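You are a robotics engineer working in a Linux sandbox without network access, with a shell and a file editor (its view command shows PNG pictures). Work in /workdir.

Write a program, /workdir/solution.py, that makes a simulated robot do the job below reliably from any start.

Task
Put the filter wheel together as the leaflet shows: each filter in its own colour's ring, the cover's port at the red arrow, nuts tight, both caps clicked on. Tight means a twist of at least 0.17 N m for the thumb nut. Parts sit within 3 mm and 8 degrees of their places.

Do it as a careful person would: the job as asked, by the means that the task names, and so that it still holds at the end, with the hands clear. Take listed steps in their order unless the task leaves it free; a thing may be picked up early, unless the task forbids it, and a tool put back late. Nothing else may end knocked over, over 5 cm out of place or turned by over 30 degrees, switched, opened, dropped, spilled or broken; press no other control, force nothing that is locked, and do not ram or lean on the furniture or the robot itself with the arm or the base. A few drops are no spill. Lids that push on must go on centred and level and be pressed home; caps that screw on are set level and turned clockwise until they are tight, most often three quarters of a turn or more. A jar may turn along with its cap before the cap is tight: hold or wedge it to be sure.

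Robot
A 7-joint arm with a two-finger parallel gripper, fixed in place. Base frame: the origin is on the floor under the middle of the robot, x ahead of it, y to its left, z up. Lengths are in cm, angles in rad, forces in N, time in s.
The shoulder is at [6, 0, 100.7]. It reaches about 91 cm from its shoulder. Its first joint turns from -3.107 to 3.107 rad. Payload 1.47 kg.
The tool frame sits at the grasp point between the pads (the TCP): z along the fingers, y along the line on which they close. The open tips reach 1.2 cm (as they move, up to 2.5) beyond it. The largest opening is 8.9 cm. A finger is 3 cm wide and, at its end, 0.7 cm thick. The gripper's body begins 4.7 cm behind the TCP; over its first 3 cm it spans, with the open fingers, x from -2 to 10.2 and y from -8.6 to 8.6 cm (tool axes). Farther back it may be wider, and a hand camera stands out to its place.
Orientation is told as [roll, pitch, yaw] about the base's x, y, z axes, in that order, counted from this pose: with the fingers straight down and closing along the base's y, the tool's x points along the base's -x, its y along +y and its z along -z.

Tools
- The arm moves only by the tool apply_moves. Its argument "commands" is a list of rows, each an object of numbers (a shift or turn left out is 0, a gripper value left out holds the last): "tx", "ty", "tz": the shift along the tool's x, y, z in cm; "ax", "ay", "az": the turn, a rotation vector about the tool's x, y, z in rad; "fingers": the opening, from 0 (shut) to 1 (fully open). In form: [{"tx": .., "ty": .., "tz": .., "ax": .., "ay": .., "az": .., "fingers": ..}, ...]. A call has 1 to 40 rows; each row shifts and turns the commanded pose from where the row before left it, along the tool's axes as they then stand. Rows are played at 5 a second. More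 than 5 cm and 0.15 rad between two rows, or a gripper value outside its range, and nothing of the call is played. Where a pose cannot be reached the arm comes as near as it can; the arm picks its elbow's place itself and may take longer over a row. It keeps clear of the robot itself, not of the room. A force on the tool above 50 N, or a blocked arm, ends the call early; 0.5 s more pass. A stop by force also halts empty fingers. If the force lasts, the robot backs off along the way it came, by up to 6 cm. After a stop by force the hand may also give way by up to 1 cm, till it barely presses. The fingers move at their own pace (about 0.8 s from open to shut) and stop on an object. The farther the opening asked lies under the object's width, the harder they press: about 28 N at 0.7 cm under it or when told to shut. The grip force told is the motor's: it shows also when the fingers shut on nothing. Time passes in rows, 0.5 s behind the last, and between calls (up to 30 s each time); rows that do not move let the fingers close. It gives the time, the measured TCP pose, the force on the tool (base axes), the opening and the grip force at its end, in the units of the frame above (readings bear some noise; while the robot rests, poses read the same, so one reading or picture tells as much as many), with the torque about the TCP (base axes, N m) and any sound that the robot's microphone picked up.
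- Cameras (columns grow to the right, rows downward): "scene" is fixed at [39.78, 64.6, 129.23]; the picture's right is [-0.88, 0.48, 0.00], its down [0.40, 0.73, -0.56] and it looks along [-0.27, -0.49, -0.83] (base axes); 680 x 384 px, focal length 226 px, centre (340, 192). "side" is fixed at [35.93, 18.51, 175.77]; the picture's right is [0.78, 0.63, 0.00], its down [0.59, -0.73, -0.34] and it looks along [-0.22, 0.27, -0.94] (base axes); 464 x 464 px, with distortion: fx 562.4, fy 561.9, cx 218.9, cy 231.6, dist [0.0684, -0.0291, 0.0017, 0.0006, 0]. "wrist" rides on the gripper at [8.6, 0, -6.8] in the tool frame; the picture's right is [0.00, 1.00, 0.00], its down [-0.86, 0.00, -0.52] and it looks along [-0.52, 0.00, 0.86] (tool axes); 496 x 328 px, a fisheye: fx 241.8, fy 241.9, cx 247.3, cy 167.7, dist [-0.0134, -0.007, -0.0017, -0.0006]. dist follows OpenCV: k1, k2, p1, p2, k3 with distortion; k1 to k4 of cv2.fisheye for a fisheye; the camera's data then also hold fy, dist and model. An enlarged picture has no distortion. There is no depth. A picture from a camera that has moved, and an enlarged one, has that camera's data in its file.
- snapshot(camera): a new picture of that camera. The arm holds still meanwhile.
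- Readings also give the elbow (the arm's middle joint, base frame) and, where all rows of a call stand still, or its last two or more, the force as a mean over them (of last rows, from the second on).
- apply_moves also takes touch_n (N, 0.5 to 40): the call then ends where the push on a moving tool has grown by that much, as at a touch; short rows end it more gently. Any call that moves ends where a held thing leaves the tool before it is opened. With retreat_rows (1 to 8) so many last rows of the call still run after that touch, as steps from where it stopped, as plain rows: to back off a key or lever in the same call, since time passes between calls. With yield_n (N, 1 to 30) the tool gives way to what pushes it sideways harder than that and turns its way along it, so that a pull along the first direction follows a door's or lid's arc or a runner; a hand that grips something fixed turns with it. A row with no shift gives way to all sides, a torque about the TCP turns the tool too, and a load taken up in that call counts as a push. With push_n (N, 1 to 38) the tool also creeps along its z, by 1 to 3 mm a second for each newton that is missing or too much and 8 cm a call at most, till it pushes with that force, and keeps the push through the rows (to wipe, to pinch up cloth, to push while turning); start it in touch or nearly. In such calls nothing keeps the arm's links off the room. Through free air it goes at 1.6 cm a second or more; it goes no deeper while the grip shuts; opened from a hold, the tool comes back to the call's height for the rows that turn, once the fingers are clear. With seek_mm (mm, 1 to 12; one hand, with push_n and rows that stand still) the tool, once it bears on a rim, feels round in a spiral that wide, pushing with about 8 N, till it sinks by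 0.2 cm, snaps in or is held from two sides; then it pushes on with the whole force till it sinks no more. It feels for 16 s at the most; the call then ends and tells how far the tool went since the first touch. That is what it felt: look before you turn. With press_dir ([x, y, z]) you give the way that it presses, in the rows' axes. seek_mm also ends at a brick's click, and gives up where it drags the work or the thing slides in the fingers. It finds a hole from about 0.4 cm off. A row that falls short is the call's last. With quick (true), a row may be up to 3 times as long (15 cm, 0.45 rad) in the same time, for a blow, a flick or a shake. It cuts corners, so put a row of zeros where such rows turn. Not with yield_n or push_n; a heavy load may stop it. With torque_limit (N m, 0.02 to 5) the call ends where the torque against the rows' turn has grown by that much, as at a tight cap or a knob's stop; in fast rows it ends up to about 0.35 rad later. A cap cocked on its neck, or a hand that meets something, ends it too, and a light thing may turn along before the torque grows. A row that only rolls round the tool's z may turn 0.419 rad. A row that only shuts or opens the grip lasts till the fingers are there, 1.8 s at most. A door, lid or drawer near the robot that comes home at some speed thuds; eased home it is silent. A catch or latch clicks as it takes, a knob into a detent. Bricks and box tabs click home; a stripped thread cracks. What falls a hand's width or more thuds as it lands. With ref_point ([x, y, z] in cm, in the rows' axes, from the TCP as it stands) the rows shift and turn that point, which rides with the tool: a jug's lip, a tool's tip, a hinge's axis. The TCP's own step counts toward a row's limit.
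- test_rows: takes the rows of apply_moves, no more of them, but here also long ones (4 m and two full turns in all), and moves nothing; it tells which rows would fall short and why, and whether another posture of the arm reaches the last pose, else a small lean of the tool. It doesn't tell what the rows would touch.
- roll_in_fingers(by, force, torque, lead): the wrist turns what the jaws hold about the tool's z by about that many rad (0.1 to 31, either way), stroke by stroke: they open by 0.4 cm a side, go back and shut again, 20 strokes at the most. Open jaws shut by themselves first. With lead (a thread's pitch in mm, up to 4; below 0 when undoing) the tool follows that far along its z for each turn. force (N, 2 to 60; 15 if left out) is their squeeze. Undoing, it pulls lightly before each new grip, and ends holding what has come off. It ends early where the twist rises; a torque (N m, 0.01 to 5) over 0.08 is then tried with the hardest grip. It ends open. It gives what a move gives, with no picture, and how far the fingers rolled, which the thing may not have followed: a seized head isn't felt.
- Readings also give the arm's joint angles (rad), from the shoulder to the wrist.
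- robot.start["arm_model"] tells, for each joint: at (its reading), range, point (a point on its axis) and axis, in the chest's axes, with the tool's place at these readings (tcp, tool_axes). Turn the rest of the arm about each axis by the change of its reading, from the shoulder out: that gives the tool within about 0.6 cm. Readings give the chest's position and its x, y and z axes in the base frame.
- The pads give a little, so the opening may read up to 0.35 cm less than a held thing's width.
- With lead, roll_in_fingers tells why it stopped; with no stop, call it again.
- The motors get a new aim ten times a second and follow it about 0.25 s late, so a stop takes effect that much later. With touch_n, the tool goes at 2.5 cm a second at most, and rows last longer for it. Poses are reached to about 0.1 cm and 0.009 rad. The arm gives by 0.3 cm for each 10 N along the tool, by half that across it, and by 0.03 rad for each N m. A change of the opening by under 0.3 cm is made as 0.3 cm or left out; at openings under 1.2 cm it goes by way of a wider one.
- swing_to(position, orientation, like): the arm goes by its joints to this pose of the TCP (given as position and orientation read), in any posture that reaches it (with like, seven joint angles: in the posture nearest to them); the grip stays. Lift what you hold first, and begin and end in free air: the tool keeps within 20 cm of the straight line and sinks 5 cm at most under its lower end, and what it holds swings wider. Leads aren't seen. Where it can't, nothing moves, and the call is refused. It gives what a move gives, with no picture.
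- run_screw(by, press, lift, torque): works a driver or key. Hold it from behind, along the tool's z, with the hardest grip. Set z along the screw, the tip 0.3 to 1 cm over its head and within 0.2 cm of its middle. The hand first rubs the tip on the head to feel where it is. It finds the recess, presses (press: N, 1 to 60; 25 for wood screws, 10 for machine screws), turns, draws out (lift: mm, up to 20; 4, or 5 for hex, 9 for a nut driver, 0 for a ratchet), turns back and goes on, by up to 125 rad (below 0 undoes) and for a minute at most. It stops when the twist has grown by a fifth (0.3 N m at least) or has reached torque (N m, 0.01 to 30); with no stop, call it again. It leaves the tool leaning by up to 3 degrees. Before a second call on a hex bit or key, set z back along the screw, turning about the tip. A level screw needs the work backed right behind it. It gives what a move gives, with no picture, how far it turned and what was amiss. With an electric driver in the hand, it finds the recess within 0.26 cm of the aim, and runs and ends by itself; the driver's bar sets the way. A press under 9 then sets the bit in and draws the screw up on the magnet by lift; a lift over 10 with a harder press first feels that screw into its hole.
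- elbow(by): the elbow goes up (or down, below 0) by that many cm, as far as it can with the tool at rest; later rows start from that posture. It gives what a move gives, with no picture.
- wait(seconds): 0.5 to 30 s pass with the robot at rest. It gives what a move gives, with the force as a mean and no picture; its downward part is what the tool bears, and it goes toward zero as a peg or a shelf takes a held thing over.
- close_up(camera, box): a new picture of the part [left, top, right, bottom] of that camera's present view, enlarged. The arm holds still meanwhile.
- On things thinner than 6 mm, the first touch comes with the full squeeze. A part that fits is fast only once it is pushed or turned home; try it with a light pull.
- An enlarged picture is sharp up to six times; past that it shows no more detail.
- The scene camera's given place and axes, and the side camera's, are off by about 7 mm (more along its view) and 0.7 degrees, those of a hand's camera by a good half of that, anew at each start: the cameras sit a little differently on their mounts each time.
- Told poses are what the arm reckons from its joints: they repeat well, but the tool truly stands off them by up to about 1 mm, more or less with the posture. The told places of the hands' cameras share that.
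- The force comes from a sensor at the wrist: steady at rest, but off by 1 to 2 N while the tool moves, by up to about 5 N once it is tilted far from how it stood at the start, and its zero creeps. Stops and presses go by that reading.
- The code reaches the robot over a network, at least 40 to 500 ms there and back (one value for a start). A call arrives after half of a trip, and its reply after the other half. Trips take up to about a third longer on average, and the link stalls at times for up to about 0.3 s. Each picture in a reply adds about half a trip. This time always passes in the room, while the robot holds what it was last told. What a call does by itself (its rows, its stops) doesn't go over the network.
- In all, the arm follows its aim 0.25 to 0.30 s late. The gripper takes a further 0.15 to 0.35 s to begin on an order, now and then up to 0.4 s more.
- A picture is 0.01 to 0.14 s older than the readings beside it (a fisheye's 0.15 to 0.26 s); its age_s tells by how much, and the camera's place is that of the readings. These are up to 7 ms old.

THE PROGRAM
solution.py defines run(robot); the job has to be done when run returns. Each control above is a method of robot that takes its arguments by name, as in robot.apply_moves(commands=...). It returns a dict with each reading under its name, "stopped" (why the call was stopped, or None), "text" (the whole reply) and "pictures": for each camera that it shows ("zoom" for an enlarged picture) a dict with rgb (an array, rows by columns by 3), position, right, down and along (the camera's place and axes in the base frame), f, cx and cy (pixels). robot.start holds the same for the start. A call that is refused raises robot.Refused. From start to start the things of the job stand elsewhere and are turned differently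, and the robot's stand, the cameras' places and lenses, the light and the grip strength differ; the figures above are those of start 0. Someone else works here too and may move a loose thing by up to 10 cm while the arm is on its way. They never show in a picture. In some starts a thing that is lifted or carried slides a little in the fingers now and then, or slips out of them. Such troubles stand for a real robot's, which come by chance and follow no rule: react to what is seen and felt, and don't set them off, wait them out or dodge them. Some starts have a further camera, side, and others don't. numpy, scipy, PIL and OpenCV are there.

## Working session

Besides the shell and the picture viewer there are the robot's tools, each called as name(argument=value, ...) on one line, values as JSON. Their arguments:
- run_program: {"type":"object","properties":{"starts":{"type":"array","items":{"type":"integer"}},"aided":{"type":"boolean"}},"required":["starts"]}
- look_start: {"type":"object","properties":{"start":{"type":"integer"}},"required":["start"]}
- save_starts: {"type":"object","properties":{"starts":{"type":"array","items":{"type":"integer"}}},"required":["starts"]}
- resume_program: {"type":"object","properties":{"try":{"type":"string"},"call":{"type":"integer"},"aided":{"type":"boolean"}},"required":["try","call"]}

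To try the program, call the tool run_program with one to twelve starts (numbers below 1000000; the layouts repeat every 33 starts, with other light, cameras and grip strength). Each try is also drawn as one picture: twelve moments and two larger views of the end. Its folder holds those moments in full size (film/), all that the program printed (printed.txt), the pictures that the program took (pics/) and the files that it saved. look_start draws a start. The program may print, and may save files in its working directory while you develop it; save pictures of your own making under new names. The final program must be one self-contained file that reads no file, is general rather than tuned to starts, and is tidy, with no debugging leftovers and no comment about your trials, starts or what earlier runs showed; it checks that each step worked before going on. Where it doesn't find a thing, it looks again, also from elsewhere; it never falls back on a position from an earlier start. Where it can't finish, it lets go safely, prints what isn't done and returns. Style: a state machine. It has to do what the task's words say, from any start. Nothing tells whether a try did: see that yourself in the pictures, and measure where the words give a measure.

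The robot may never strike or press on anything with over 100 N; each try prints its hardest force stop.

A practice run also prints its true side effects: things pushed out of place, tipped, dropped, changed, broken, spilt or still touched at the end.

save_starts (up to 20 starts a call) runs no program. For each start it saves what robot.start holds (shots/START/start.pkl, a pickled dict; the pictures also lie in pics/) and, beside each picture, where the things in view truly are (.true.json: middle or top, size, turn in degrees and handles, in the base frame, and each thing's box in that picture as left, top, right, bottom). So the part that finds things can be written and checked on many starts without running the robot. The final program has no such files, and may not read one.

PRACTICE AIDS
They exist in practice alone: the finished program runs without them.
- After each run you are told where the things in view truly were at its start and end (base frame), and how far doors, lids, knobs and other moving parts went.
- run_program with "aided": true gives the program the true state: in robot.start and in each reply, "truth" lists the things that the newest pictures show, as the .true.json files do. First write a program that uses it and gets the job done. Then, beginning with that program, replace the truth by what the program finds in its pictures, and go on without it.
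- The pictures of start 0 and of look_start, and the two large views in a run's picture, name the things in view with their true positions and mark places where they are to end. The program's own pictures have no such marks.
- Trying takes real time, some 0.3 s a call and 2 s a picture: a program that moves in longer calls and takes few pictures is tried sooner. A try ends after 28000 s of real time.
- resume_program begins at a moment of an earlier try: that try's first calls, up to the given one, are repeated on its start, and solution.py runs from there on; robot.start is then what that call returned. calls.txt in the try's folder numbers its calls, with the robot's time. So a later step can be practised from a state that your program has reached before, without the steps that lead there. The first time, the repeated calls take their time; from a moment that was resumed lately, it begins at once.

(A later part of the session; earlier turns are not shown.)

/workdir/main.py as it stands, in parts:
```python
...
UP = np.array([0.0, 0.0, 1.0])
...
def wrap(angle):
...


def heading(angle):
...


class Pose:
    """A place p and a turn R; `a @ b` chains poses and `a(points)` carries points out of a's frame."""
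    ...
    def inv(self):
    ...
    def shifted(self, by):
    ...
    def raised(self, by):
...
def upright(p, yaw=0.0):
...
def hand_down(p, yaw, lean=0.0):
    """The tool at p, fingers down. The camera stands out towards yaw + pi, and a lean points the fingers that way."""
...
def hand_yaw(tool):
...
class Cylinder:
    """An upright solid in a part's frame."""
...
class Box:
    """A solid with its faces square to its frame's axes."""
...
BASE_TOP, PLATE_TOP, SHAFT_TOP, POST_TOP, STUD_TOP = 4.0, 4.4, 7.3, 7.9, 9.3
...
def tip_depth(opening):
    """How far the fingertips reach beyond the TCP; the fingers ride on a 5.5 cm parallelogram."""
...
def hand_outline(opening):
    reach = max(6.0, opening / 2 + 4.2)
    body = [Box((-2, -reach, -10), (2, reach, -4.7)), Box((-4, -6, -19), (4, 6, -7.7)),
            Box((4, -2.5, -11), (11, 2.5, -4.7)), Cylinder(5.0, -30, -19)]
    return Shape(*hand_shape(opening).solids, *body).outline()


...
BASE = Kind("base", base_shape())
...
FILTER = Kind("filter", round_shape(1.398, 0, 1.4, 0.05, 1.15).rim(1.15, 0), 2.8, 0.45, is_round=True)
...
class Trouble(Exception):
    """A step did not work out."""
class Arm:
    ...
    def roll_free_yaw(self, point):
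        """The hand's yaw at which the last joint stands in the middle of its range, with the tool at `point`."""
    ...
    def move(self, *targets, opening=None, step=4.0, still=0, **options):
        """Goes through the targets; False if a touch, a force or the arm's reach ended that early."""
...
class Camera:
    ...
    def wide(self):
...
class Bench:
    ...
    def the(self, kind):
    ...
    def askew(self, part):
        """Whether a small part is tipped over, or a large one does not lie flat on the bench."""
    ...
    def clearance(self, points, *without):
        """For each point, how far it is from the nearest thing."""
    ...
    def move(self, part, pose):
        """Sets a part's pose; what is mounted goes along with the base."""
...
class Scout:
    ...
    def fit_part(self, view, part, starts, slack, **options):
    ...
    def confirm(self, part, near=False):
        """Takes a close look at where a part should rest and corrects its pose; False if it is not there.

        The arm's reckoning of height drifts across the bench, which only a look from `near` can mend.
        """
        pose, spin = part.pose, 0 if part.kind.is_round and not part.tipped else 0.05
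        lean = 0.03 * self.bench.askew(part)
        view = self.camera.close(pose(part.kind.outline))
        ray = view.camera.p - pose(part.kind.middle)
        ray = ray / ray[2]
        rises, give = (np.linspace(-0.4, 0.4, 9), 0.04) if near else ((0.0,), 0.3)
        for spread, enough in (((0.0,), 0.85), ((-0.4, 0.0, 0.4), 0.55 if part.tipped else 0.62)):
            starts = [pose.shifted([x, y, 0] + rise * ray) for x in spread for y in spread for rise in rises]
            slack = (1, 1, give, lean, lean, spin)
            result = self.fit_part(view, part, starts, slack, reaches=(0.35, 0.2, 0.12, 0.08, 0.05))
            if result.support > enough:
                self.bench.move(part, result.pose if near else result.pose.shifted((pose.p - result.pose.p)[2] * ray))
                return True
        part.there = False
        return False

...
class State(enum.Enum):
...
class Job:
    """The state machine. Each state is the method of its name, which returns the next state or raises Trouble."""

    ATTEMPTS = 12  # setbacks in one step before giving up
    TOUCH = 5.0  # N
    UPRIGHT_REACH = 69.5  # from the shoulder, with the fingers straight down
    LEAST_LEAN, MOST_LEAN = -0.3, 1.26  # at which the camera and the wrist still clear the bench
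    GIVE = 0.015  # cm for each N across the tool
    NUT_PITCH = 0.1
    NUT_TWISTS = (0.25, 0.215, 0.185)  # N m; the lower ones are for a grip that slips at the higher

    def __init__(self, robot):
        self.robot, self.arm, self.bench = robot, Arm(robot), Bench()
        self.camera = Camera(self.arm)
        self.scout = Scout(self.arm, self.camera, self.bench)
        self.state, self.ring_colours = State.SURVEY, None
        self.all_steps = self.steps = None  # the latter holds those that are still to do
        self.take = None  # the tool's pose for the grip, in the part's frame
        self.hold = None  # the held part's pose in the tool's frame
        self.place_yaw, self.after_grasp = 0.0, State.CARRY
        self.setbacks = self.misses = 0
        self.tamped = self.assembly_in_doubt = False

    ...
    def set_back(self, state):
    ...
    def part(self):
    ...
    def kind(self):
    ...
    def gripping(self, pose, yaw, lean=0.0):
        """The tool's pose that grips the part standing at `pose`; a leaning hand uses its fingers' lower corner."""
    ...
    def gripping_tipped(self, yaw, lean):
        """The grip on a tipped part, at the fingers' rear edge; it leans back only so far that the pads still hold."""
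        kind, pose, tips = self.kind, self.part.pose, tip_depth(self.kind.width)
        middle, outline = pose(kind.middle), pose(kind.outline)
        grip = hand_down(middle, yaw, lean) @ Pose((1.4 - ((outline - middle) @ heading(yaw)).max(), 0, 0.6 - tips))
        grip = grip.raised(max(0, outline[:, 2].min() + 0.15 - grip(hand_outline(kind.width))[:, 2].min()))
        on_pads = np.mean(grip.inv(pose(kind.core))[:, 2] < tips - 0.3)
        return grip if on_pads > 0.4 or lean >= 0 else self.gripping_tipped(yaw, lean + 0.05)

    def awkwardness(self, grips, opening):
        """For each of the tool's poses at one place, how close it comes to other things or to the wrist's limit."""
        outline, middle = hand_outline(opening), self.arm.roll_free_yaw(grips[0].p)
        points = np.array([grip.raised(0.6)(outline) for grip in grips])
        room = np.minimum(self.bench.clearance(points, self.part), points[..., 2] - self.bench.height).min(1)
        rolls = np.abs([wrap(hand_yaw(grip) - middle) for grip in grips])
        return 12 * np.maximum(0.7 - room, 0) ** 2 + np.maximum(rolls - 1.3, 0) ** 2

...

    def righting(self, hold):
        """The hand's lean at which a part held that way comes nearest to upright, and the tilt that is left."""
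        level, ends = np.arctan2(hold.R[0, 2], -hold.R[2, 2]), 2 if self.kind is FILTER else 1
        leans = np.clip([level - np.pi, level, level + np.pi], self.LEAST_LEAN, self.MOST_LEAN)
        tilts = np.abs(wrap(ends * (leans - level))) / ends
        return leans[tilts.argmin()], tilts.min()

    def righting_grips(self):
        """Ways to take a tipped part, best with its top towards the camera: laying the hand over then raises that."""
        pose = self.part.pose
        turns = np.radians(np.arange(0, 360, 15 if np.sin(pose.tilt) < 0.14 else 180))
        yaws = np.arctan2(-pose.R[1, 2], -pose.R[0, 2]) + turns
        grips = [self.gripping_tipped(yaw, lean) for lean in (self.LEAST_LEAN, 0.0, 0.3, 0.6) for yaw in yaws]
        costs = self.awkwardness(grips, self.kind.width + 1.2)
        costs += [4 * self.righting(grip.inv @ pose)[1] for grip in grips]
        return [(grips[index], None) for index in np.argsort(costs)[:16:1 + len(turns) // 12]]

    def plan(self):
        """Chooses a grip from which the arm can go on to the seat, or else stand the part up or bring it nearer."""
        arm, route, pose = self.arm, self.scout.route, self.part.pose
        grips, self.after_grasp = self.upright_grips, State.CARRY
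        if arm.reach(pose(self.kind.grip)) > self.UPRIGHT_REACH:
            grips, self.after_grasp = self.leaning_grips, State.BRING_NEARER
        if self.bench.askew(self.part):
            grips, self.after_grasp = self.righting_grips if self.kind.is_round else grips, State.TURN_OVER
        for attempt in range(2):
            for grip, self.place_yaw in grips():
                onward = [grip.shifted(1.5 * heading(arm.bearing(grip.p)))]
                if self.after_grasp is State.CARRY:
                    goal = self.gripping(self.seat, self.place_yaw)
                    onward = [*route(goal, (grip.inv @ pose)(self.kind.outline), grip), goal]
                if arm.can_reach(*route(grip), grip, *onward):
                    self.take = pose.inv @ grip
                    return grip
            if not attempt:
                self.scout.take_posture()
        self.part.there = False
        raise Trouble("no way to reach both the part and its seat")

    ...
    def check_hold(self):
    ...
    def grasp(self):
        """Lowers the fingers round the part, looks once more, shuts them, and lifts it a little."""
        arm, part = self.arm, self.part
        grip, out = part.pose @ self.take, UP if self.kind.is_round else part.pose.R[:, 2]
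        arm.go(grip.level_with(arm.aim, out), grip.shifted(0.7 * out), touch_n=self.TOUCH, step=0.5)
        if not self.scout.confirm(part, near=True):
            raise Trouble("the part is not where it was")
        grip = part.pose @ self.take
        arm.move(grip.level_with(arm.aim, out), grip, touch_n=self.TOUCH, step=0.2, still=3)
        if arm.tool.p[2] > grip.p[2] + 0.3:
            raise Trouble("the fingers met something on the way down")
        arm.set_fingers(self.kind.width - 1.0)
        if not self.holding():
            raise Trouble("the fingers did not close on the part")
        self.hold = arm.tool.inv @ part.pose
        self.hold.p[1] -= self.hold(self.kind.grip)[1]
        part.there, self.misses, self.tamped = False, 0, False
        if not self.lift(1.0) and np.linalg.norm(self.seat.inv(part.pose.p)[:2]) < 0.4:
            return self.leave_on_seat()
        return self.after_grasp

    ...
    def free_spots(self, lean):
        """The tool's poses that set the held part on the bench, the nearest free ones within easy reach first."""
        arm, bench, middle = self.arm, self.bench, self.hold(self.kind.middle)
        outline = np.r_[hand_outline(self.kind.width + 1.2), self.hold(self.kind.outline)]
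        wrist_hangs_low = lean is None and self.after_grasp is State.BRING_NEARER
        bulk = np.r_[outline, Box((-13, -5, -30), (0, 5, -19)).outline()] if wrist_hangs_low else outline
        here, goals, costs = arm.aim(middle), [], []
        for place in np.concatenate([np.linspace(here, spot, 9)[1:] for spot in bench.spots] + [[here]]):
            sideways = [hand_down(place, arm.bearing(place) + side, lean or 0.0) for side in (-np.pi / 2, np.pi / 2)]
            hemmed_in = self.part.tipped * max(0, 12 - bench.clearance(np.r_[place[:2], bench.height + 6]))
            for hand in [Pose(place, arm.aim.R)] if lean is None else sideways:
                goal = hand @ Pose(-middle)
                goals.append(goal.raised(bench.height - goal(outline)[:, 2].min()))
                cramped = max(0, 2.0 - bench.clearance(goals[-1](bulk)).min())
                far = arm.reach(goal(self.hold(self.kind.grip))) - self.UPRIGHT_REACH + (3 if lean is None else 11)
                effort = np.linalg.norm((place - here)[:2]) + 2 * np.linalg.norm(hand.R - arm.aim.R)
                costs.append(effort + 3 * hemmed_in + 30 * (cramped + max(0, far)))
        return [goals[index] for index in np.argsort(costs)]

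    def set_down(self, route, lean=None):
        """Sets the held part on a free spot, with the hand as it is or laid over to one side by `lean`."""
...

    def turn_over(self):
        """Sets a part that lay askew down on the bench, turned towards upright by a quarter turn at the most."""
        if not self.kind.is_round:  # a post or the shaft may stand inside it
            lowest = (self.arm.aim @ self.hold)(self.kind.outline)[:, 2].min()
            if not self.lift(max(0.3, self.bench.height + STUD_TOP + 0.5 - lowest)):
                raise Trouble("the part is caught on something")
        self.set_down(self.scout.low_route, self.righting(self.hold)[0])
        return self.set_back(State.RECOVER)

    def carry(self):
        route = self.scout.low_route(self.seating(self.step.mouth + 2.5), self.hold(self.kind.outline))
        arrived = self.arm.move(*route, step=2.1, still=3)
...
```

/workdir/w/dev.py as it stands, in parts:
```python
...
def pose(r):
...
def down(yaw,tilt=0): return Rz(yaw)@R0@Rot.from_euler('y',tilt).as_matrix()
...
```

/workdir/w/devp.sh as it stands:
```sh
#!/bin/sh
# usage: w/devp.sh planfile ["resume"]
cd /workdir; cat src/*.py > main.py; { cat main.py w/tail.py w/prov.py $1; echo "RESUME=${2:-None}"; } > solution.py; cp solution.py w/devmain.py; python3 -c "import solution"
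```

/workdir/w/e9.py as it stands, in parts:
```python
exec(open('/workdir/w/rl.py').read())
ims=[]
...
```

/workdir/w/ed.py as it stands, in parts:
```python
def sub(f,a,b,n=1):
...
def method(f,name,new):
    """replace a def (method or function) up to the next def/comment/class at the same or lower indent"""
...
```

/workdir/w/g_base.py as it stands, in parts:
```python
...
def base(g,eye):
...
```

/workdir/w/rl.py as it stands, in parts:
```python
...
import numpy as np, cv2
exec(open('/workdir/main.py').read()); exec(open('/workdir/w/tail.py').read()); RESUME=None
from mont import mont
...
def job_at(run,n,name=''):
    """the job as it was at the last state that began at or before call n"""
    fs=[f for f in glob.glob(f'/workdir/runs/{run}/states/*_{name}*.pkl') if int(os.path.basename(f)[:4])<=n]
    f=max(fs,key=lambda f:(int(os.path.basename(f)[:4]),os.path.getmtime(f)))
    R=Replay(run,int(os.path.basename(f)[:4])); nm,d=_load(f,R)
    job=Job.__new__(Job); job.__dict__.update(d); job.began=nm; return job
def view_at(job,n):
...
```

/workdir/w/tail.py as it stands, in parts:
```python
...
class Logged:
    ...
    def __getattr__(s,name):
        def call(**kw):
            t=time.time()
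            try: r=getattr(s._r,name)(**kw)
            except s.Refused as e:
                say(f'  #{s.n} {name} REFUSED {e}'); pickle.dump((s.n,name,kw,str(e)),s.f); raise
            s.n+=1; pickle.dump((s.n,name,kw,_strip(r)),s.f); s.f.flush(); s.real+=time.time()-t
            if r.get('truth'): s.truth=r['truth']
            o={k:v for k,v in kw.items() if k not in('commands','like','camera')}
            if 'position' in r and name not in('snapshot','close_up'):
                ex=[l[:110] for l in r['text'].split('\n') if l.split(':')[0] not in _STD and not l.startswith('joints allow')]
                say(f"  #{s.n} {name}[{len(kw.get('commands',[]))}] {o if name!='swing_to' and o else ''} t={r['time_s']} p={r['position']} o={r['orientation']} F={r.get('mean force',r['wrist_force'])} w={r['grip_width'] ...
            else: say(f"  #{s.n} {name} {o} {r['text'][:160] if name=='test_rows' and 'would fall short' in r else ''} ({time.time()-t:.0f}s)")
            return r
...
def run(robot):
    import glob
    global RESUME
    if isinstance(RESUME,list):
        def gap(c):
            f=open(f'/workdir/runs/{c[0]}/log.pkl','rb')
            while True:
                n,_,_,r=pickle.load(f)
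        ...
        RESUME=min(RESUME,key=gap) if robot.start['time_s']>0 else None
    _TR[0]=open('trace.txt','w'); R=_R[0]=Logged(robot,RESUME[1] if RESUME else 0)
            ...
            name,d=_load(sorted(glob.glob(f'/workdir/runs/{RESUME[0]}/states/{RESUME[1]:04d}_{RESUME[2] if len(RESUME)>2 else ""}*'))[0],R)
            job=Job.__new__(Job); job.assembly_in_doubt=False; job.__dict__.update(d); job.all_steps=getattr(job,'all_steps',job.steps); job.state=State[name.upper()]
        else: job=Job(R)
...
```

```bash
cd /workdir; tail -qn1 runs/029_*/trace.txt | tr '\n' ';'; python3 - <<'E'
exec(open('/workdir/w/ed.py').read())
sub('50','''        for spread, enough in (((0.0,), 0.85), ((-0.4, 0.0, 0.4), 0.55 if part.tipped else 0.62)):
            starts = [pose.shifted([x, y, 0] + rise * ray) for x in spread for y in spread for rise in rises]
            slack = (1, 1, give, lean, lean, spin)
            result = self.fit_part(view, part, starts, slack, reaches=(0.35, 0.2, 0.12, 0.08, 0.05))
''','''        wide = (0.35, 0.2, 0.12, 0.08, 0.05)
        for spread, reaches, enough in (((0.0,), wide, 0.85), ((-0.1, 0.0, 0.1), wide[2:], 0.75),
                                        ((-0.4, 0.0, 0.4), wide, 0.55 if part.tipped else 0.62)):
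            starts = [pose.shifted([x, y, 0] + rise * ray) for x in spread for y in spread for rise in rises]
            result = self.fit_part(view, part, starts, (1, 1, give, lean, lean, spin), reaches=reaches)
''')
sub('20','''Box((4, -2.5, -11), (11, 2.5, -4.7)), Cylinder(5.0, -30, -19)]''','''Box((4, -2.5, -11), (11, 2.5, -4.7)), Box((-5.6, -4, -12), (-4, 4, -8.7)), Cylinder(5.0, -30, -19)]''')
sub('60',"LEAST_LEAN, MOST_LEAN = -0.3, 1.26","LEAST_LEAN, MOST_LEAN = -0.4, 1.26")
sub('60',"outline[:, 2].min() + 0.15 - grip(","outline[:, 2].min() - grip(")
sub('60',"Pose((1.4 - ((outline - middle) @ heading(yaw)).max(), 0, 0.6 - tips))","Pose((1.6 - ((outline - middle) @ heading(yaw)).max(), 0, 0.6 - tips))")
method('60','awkwardness','''
    def way_in(self, grip):
        """The direction from which the fingers come to a grip."""
        return -grip.R[:, 2] if self.after_grasp is State.TURN_OVER else UP

    def awkwardness(self, grips, opening):
        """For each of the tool's poses at one place, how close it comes to other things or to the wrist's limit.

        A grip that has failed there before counts as awkward too.
        """
        outline, middle = hand_outline(opening), self.arm.roll_free_yaw(grips[0].p)
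        points = np.array([grip(outline) + np.multiply.outer([[0.6], [2.5], [4.4]], self.way_in(grip))
                           for grip in grips])
        room = np.minimum(self.bench.clearance(points, self.part), points[..., 2] - self.bench.height).min((1, 2))
        rolls = np.abs([wrap(hand_yaw(grip) - middle) for grip in grips])
        failures = [sum(np.linalg.norm(grip.R - failed.R) < 0.7 and np.linalg.norm(grip.p - failed.p) < 2
                        for failed in self.failed_grips) for grip in grips]
        return 12 * np.maximum(0.7 - room, 0) ** 2 + np.maximum(rolls - 1.3, 0) ** 2 + 6 * np.array(failures)

    def hemmed_in(self):
        """Whether other things leave no room to take a small part from straight above."""
        grips = [self.gripping(self.part.pose, yaw) for yaw in np.radians(np.arange(0, 360, 10))]
        return self.kind.is_round and self.awkwardness(grips, self.kind.width + 1.2).min() > 5
''')
method('60','righting','''
    def righting(self, hold):
        """The hand's lean at which a part held that way comes nearest to upright, and the tilt that is left.

        A part that gets only a little beyond lying on its side is laid on its side, or it would rock back.
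        """
        level, ends = np.arctan2(hold.R[0, 2], -hold.R[2, 2]), 2 if self.kind is FILTER else 1
        leans = np.clip([level - np.pi, level, level + np.pi], self.LEAST_LEAN, self.MOST_LEAN)
        tilts = np.abs(wrap(ends * (leans - level))) / ends
        lean, tilt = leans[tilts.argmin()], tilts.min()
        return lean - np.sign(lean) * max(0, np.pi / 2 - tilt) * (tilt > 1.1), tilt
''')
sub('60',"for lean in (self.LEAST_LEAN, 0.0, 0.3, 0.6) for yaw in yaws]","for lean in (self.LEAST_LEAN, 0.0, 0.3, 0.6, 0.9) for yaw in yaws]")
sub('60',"        if self.bench.askew(self.part):\n            grips,","        if self.bench.askew(self.part) or self.hemmed_in():\n            grips,")
sub('60',"        grip, out = part.pose @ self.take, UP if self.kind.is_round else part.pose.R[:, 2]\n","        grip = part.pose @ self.take\n        out = self.way_in(grip)\n        self.failed_grips.append(grip)\n")
sub('60',"        part.there, self.misses, self.tamped = False, 0, False\n","        part.there, self.misses, self.tamped, self.failed_grips = False, 0, False, []\n")
sub('60',"        self.hold = None  # the held part's pose in the tool's frame\n","        self.hold = None  # the held part's pose in the tool's frame\n        self.failed_grips = []\n")
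method('60','lift','''
    def lift(self, by, way=UP):
        """Lifts the held part gently; False if something holds it down."""
        lifted = self.arm.move(self.arm.aim.shifted(by * way / way[2]), touch_n=self.TOUCH + 2, step=0.25)
        self.check_hold()
        return lifted
''')
method('60','turn_over','''
    def turn_over(self):
        """Sets a part that lay askew down on the bench, turned towards upright by a quarter turn at the most."""
        small, aim = self.kind.is_round, self.arm.aim
        height = (aim @ self.hold)(self.kind.outline)[:, 2].min() - self.bench.height
        if not small or height > BASE_TOP:  # it has to come clear of the posts, the shaft and the cover's ears
            if not self.lift(max(0.3, STUD_TOP + 0.5 - height), self.way_in(aim) if small else UP):
                raise Trouble("the part is caught on something")
        self.set_down(self.scout.low_route, self.righting(self.hold)[0])
        return self.set_back(State.RECOVER)
''')
sub('60',"self.hold(self.kind.outline)]\n        wrist_hangs_low","self.hold(self.kind.outline), self.hold(self.kind.core)]\n        wrist_hangs_low")
sub('60',"""            hemmed_in = self.part.tipped * max""","""            crowded = self.part.tipped * max""")
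sub('60',"costs.append(effort + 3 * hemmed_in + 30 * (cramped + max(0, far)))","costs.append(effort + 3 * crowded + 30 * (cramped + cramped ** 3 + max(0, far)))")
s=open('/workdir/w/tail.py').read()
s=s.replace("            t=time.time()\n            try: r=getattr","            t=time.time()\n            if t-_T0>globals().get('CAP',1e9): raise RuntimeError('dev cap')\n            try: r=getattr")
s=s.replace("job.assembly_in_doubt=False; ","job.assembly_in_doubt=False; job.failed_grips=[]; ")
open('/workdir/w/tail.py','w').write(s)
s=open('/workdir/w/rl.py').read()
s=s.replace("job=Job.__new__(Job); job.__dict__","job=Job.__new__(Job); job.failed_grips=[]; job.__dict__")
open('/workdir/w/rl.py','w').write(s)
E
cat src/*.py > main.py; awk 'length>120' main.py
cat > w/e10.py <<'E'
exec(open('/workdir/w/rl.py').read())
def lean_of(g): return np.arctan2(g.R[2,0],-g.R[2,2])
for run,n in (('029_start10',153),('029_start0',199),('029_start0',105),('029_start1',112),('029_start1',140),('029_start3',122),('029_start2',77)):
    job=job_at(run,n,'approach'); part=job.part
    if not part.there: print(run,n,'not there'); continue
    job.after_grasp=State.CARRY; t=time.time(); h=job.hemmed_in(); t1=time.time()-t
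    job.after_grasp=State.TURN_OVER
    G=job.righting_grips(); print(run,n,part.kind.name,round(part.pose.tilt,2),'hemmed',h,round(t1,2),round(time.time()-t,1))
    for g,_ in G[:3]: print('   lean %.2f yaw %.2f'%(lean_of(g),hand_yaw(g)),'awk',job.awkwardness([g],part.kind.width+1.2),'right',np.array(job.righting(g.inv@part.pose)),'inhand',g.inv(part.pose(part.kind.middle)))
E
python3 w/e10.py
```

```text
END real 8290s calls 1169;END real 2777s calls 443;END real 908s calls 206;END real 420s calls 104;END real 2728s calls 460;END real 1775s calls 266;END real 983s calls 184;END real 962s calls 175;END real 1037s calls 204;END real 1506s calls 277;END real 1748s calls 343;END real 8744s calls 1189;029_start10 153 thumb nut 3.14 hemmed True 0.38 2.1
   lean -0.15 yaw -2.24 awk [5.44] right [1.26 1.74] inhand [-0.36  0.    2.26]
   lean -0.15 yaw 1.17 awk [14.57] right [1.26 1.73] inhand [-0.36 -0.    2.26]
   lean 0.30 yaw -1.97 awk [15.29] right [-0.4   2.44] inhand [-0.53 -0.    2.26]
029_start0 199 dust cap 3.14 hemmed True 0.35 1.7
   lean -0.40 yaw -3.09 awk [0.] right [1.17 1.48] inhand [0.66 0.   2.11]
   lean -0.40 yaw -2.30 awk [0.] right [1.17 1.48] inhand [0.66 0.   2.11]
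   lean -0.40 yaw -1.52 awk [0.] right [1.17 1.48] inhand [0.66 0.   2.11]
029_start0 105 not there
029_start1 112 not there
029_start1 140 not there
029_start3 122 not there
029_start2 77 not there
```

```bash
cd /workdir; cat > w/e11.py <<'E'
exec(open('/workdir/w/rl.py').read())
job=job_at('029_start10',153,'approach'); part=job.part; base=job.bench.the(BASE).pose; job.after_grasp=State.TURN_OVER
print(base.inv(part.pose.p))
def room(grips,opening):
    outline=hand_outline(opening)
    P=np.array([g(outline)+np.multiply.outer([[0.0],[2.5],[4.4]],job.way_in(g)) for g in grips])
    return job.bench.clearance(P,part).min((1,2))
yaws=np.radians(np.arange(0,360,10))
for xy in ((8.6,-3.16),(8.6,-2.2),(8,-4.5),(7,-5),(6,-6.3),(8.5,-6.5),(4.5,-7.3)):
    part.pose=upright(base((*xy,4.0)))
    for op in (3.6,3.0):
        print(xy,op,'up %.2f'%room([job.gripping(part.pose,y) for y in yaws],op).max(),np.array([room([job.gripping_tipped(y,l) for y in yaws],op).max() for l in (-.4,0,.3,.6,.9,1.2)]))
E
python3 w/e11.py
```

```text
[ 8.54 -3.15  5.45]
(8.6, -3.16) 3.6 up -0.35 [-0.07 -0.17 -0.52 -0.66 -1.   -0.84]
(8.6, -3.16) 3.0 up -0.31 [-0.02 -0.12 -0.41 -0.39 -0.78 -0.63]
(8.6, -2.2) 3.6 up -0.38 [-0.56 -0.34 -0.6  -0.75 -1.24 -1.15]
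(8.6, -2.2) 3.0 up -0.40 [-0.47 -0.34 -0.59 -0.75 -0.99 -0.87]
(8, -4.5) 3.6 up -0.08 [ 0.33 -0.07 -0.06  0.   -0.79 -0.68]
(8, -4.5) 3.0 up 0.03 [ 0.32  0.02 -0.07 -0.05 -0.68 -0.51]
(7, -5) 3.6 up -0.34 [ 0.33 -0.08 -0.43 -0.33 -1.1  -1.09]
(7, -5) 3.0 up -0.42 [ 0.25 -0.02 -0.51 -0.42 -1.1  -0.97]
(6, -6.3) 3.6 up -0.28 [ 0.36  0.13 -0.36 -0.26 -0.28 -0.37]
(6, -6.3) 3.0 up -0.34 [ 0.32  0.07 -0.44 -0.35 -0.33 -0.37]
(8.5, -6.5) 3.6 up 0.57 [0.67 0.62 0.53 0.4  0.34 0.32]
(8.5, -6.5) 3.0 up 0.52 [0.59 0.57 0.36 0.32 0.32 0.31]
(4.5, -7.3) 3.6 up -0.38 [ 0.21 -0.07 -0.55 -0.45 -0.18  0.08]
(4.5, -7.3) 3.0 up -0.43 [ 0.15 -0.12 -0.62 -0.52 -0.26  0.01]
```

```bash
cd /workdir; python3 - <<'E'
exec(open('/workdir/w/ed.py').read())
method('60','gripping_tipped','''
    def gripping_tipped(self, yaw, lean, jut):
        """The grip on a part that juts so far beyond the fingers' rear edge, as long as its middle is on the pads.

        The hand leans back only so far that the pads still hold.
        """
        kind, pose, tips = self.kind, self.part.pose, tip_depth(self.kind.width)
        middle, outline = pose(kind.middle), pose(kind.outline)
        back = min(1.0, 1.4 + jut - ((outline - middle) @ heading(yaw)).max())
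        grip = hand_down(middle, yaw, lean) @ Pose((back, 0, 0.6 - tips))
        grip = grip.raised(max(0, outline[:, 2].min() - grip(hand_outline(kind.width))[:, 2].min()))
        on_pads = np.mean(grip.inv(pose(kind.core))[:, 2] < tips - 0.3)
        return grip if on_pads > 0.4 or lean >= 0 else self.gripping_tipped(yaw, lean + 0.05, jut)
''')
sub('60',"grips = [self.gripping_tipped(yaw, lean) for lean in (self.LEAST_LEAN, 0.0, 0.3, 0.6, 0.9) for yaw in yaws]","""grips = [self.gripping_tipped(yaw, lean, jut)
                 for jut, lean, yaw in itertools.product((0.2, 2.0), (self.LEAST_LEAN, 0.0, 0.3, 0.6), yaws)]""")
E
cat src/*.py > main.py; awk 'length>120' main.py
sed -i 's/gripping_tipped(y,l)/gripping_tipped(y,l,2.0)/; s/for op in (3.6,3.0)/for op in (3.6,)/; s/(-.4,0,.3,.6,.9,1.2)/(-.4,0,.3,.6)/' w/e11.py; python3 w/e11.py; sed -i "s/,('029_start0',105).*,77)):/):/" w/e10.py; python3 w/e10.py
```

```text
[ 8.54 -3.15  5.45]
(8.6, -3.16) 3.6 up -0.35 [ 0.36  0.07 -0.25 -0.56]
(8.6, -2.2) 3.6 up -0.38 [-0.   -0.17 -0.59 -0.63]
(8, -4.5) 3.6 up -0.08 [ 0.36  0.31 -0.18 -0.38]
(7, -5) 3.6 up -0.34 [ 0.36  0.22 -0.24 -0.79]
(6, -6.3) 3.6 up -0.28 [ 0.36  0.62 -0.17 -0.72]
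(8.5, -6.5) 3.6 up 0.57 [0.76 0.62 0.49 0.43]
(4.5, -7.3) 3.6 up -0.38 [ 0.51  0.51 -0.37 -0.92]
029_start10 153 thumb nut 3.14 hemmed True 0.37 3.2
   lean -0.10 yaw -2.50 awk [1.26] right [1.26 1.78] inhand [-0.97  0.    2.23]
   lean -0.15 yaw -2.50 awk [7.9] right [1.26 1.73] inhand [-0.36  0.    2.26]
   lean -0.10 yaw -2.76 awk [11.18] right [1.26 1.78] inhand [-0.97  0.    2.23]
029_start0 199 dust cap 3.14 hemmed True 0.28 2.2
   lean -0.40 yaw -3.09 awk [0.] right [1.17 1.48] inhand [0.66 0.   2.11]
   lean -0.40 yaw -2.30 awk [0.] right [1.17 1.48] inhand [0.66 0.   2.11]
   lean -0.40 yaw -1.52 awk [0.] right [1.17 1.48] inhand [0.66 0.   2.11]
```

```bash
cd /workdir; cat > w/plan030.py <<'E'
CAP=3000
PLAN={}
PLAN[0]=dict(steps=['dust'],gym=1)
PLAN[2]=dict(steps=['dust'],gym=1)
F=lambda *n:[f'filter {k}' for k in n]
PLAN[9]=dict(steps=['disc']+F(1,2,3),drops={'filter 1':(.85,),'filter 2':(1,),'filter 3':(.92,)})
PLAN[11]=dict(steps=['disc','shaft']+F(1,2,3,4),drops={'filter 2':(.8,),'filter 3':(.95,),'filter 4':(.88,)})
PLAN[12]=dict(steps=['disc']+F(1,2,3,4),drops={'filter 1':(1,),'filter 3':(.75,),'filter 4':(.9,)})
PLAN[13]=dict(steps=['disc','shaft']+F(4,5,6),drops={'filter 4':(.7,),'filter 5':(.85,),'filter 6':(.97,)})
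PLAN[10]=dict(steps=['disc','cover','thumb nut 1','dust'],drops={'thumb nut 1':(.9,),'dust cap':(.85,)})
PLAN[14]=dict(steps=['disc','cover','thumb nut'],drops={'thumb nut 1':(.8,),'thumb nut 2':(1,)})
PLAN[15]=dict(steps=['disc','cover','thumb nut 2','dust'],drops={'thumb nut 2':(.7,),'dust cap':(1,)})
PLAN[16]=dict(steps=['disc','cover','dust'],drops={'dust cap':(.7,.8,.92)})
PLAN[17]=dict(steps=['disc','shaft'],drops={'shaft cap':(.7,1.0)})
PLAN[18]=dict(steps=['disc','cover','thumb nut 1'],drops={'thumb nut 1':(.85,.95,.75)})
E
sh w/devp.sh w/plan030.py
```

```text
(no output)
```

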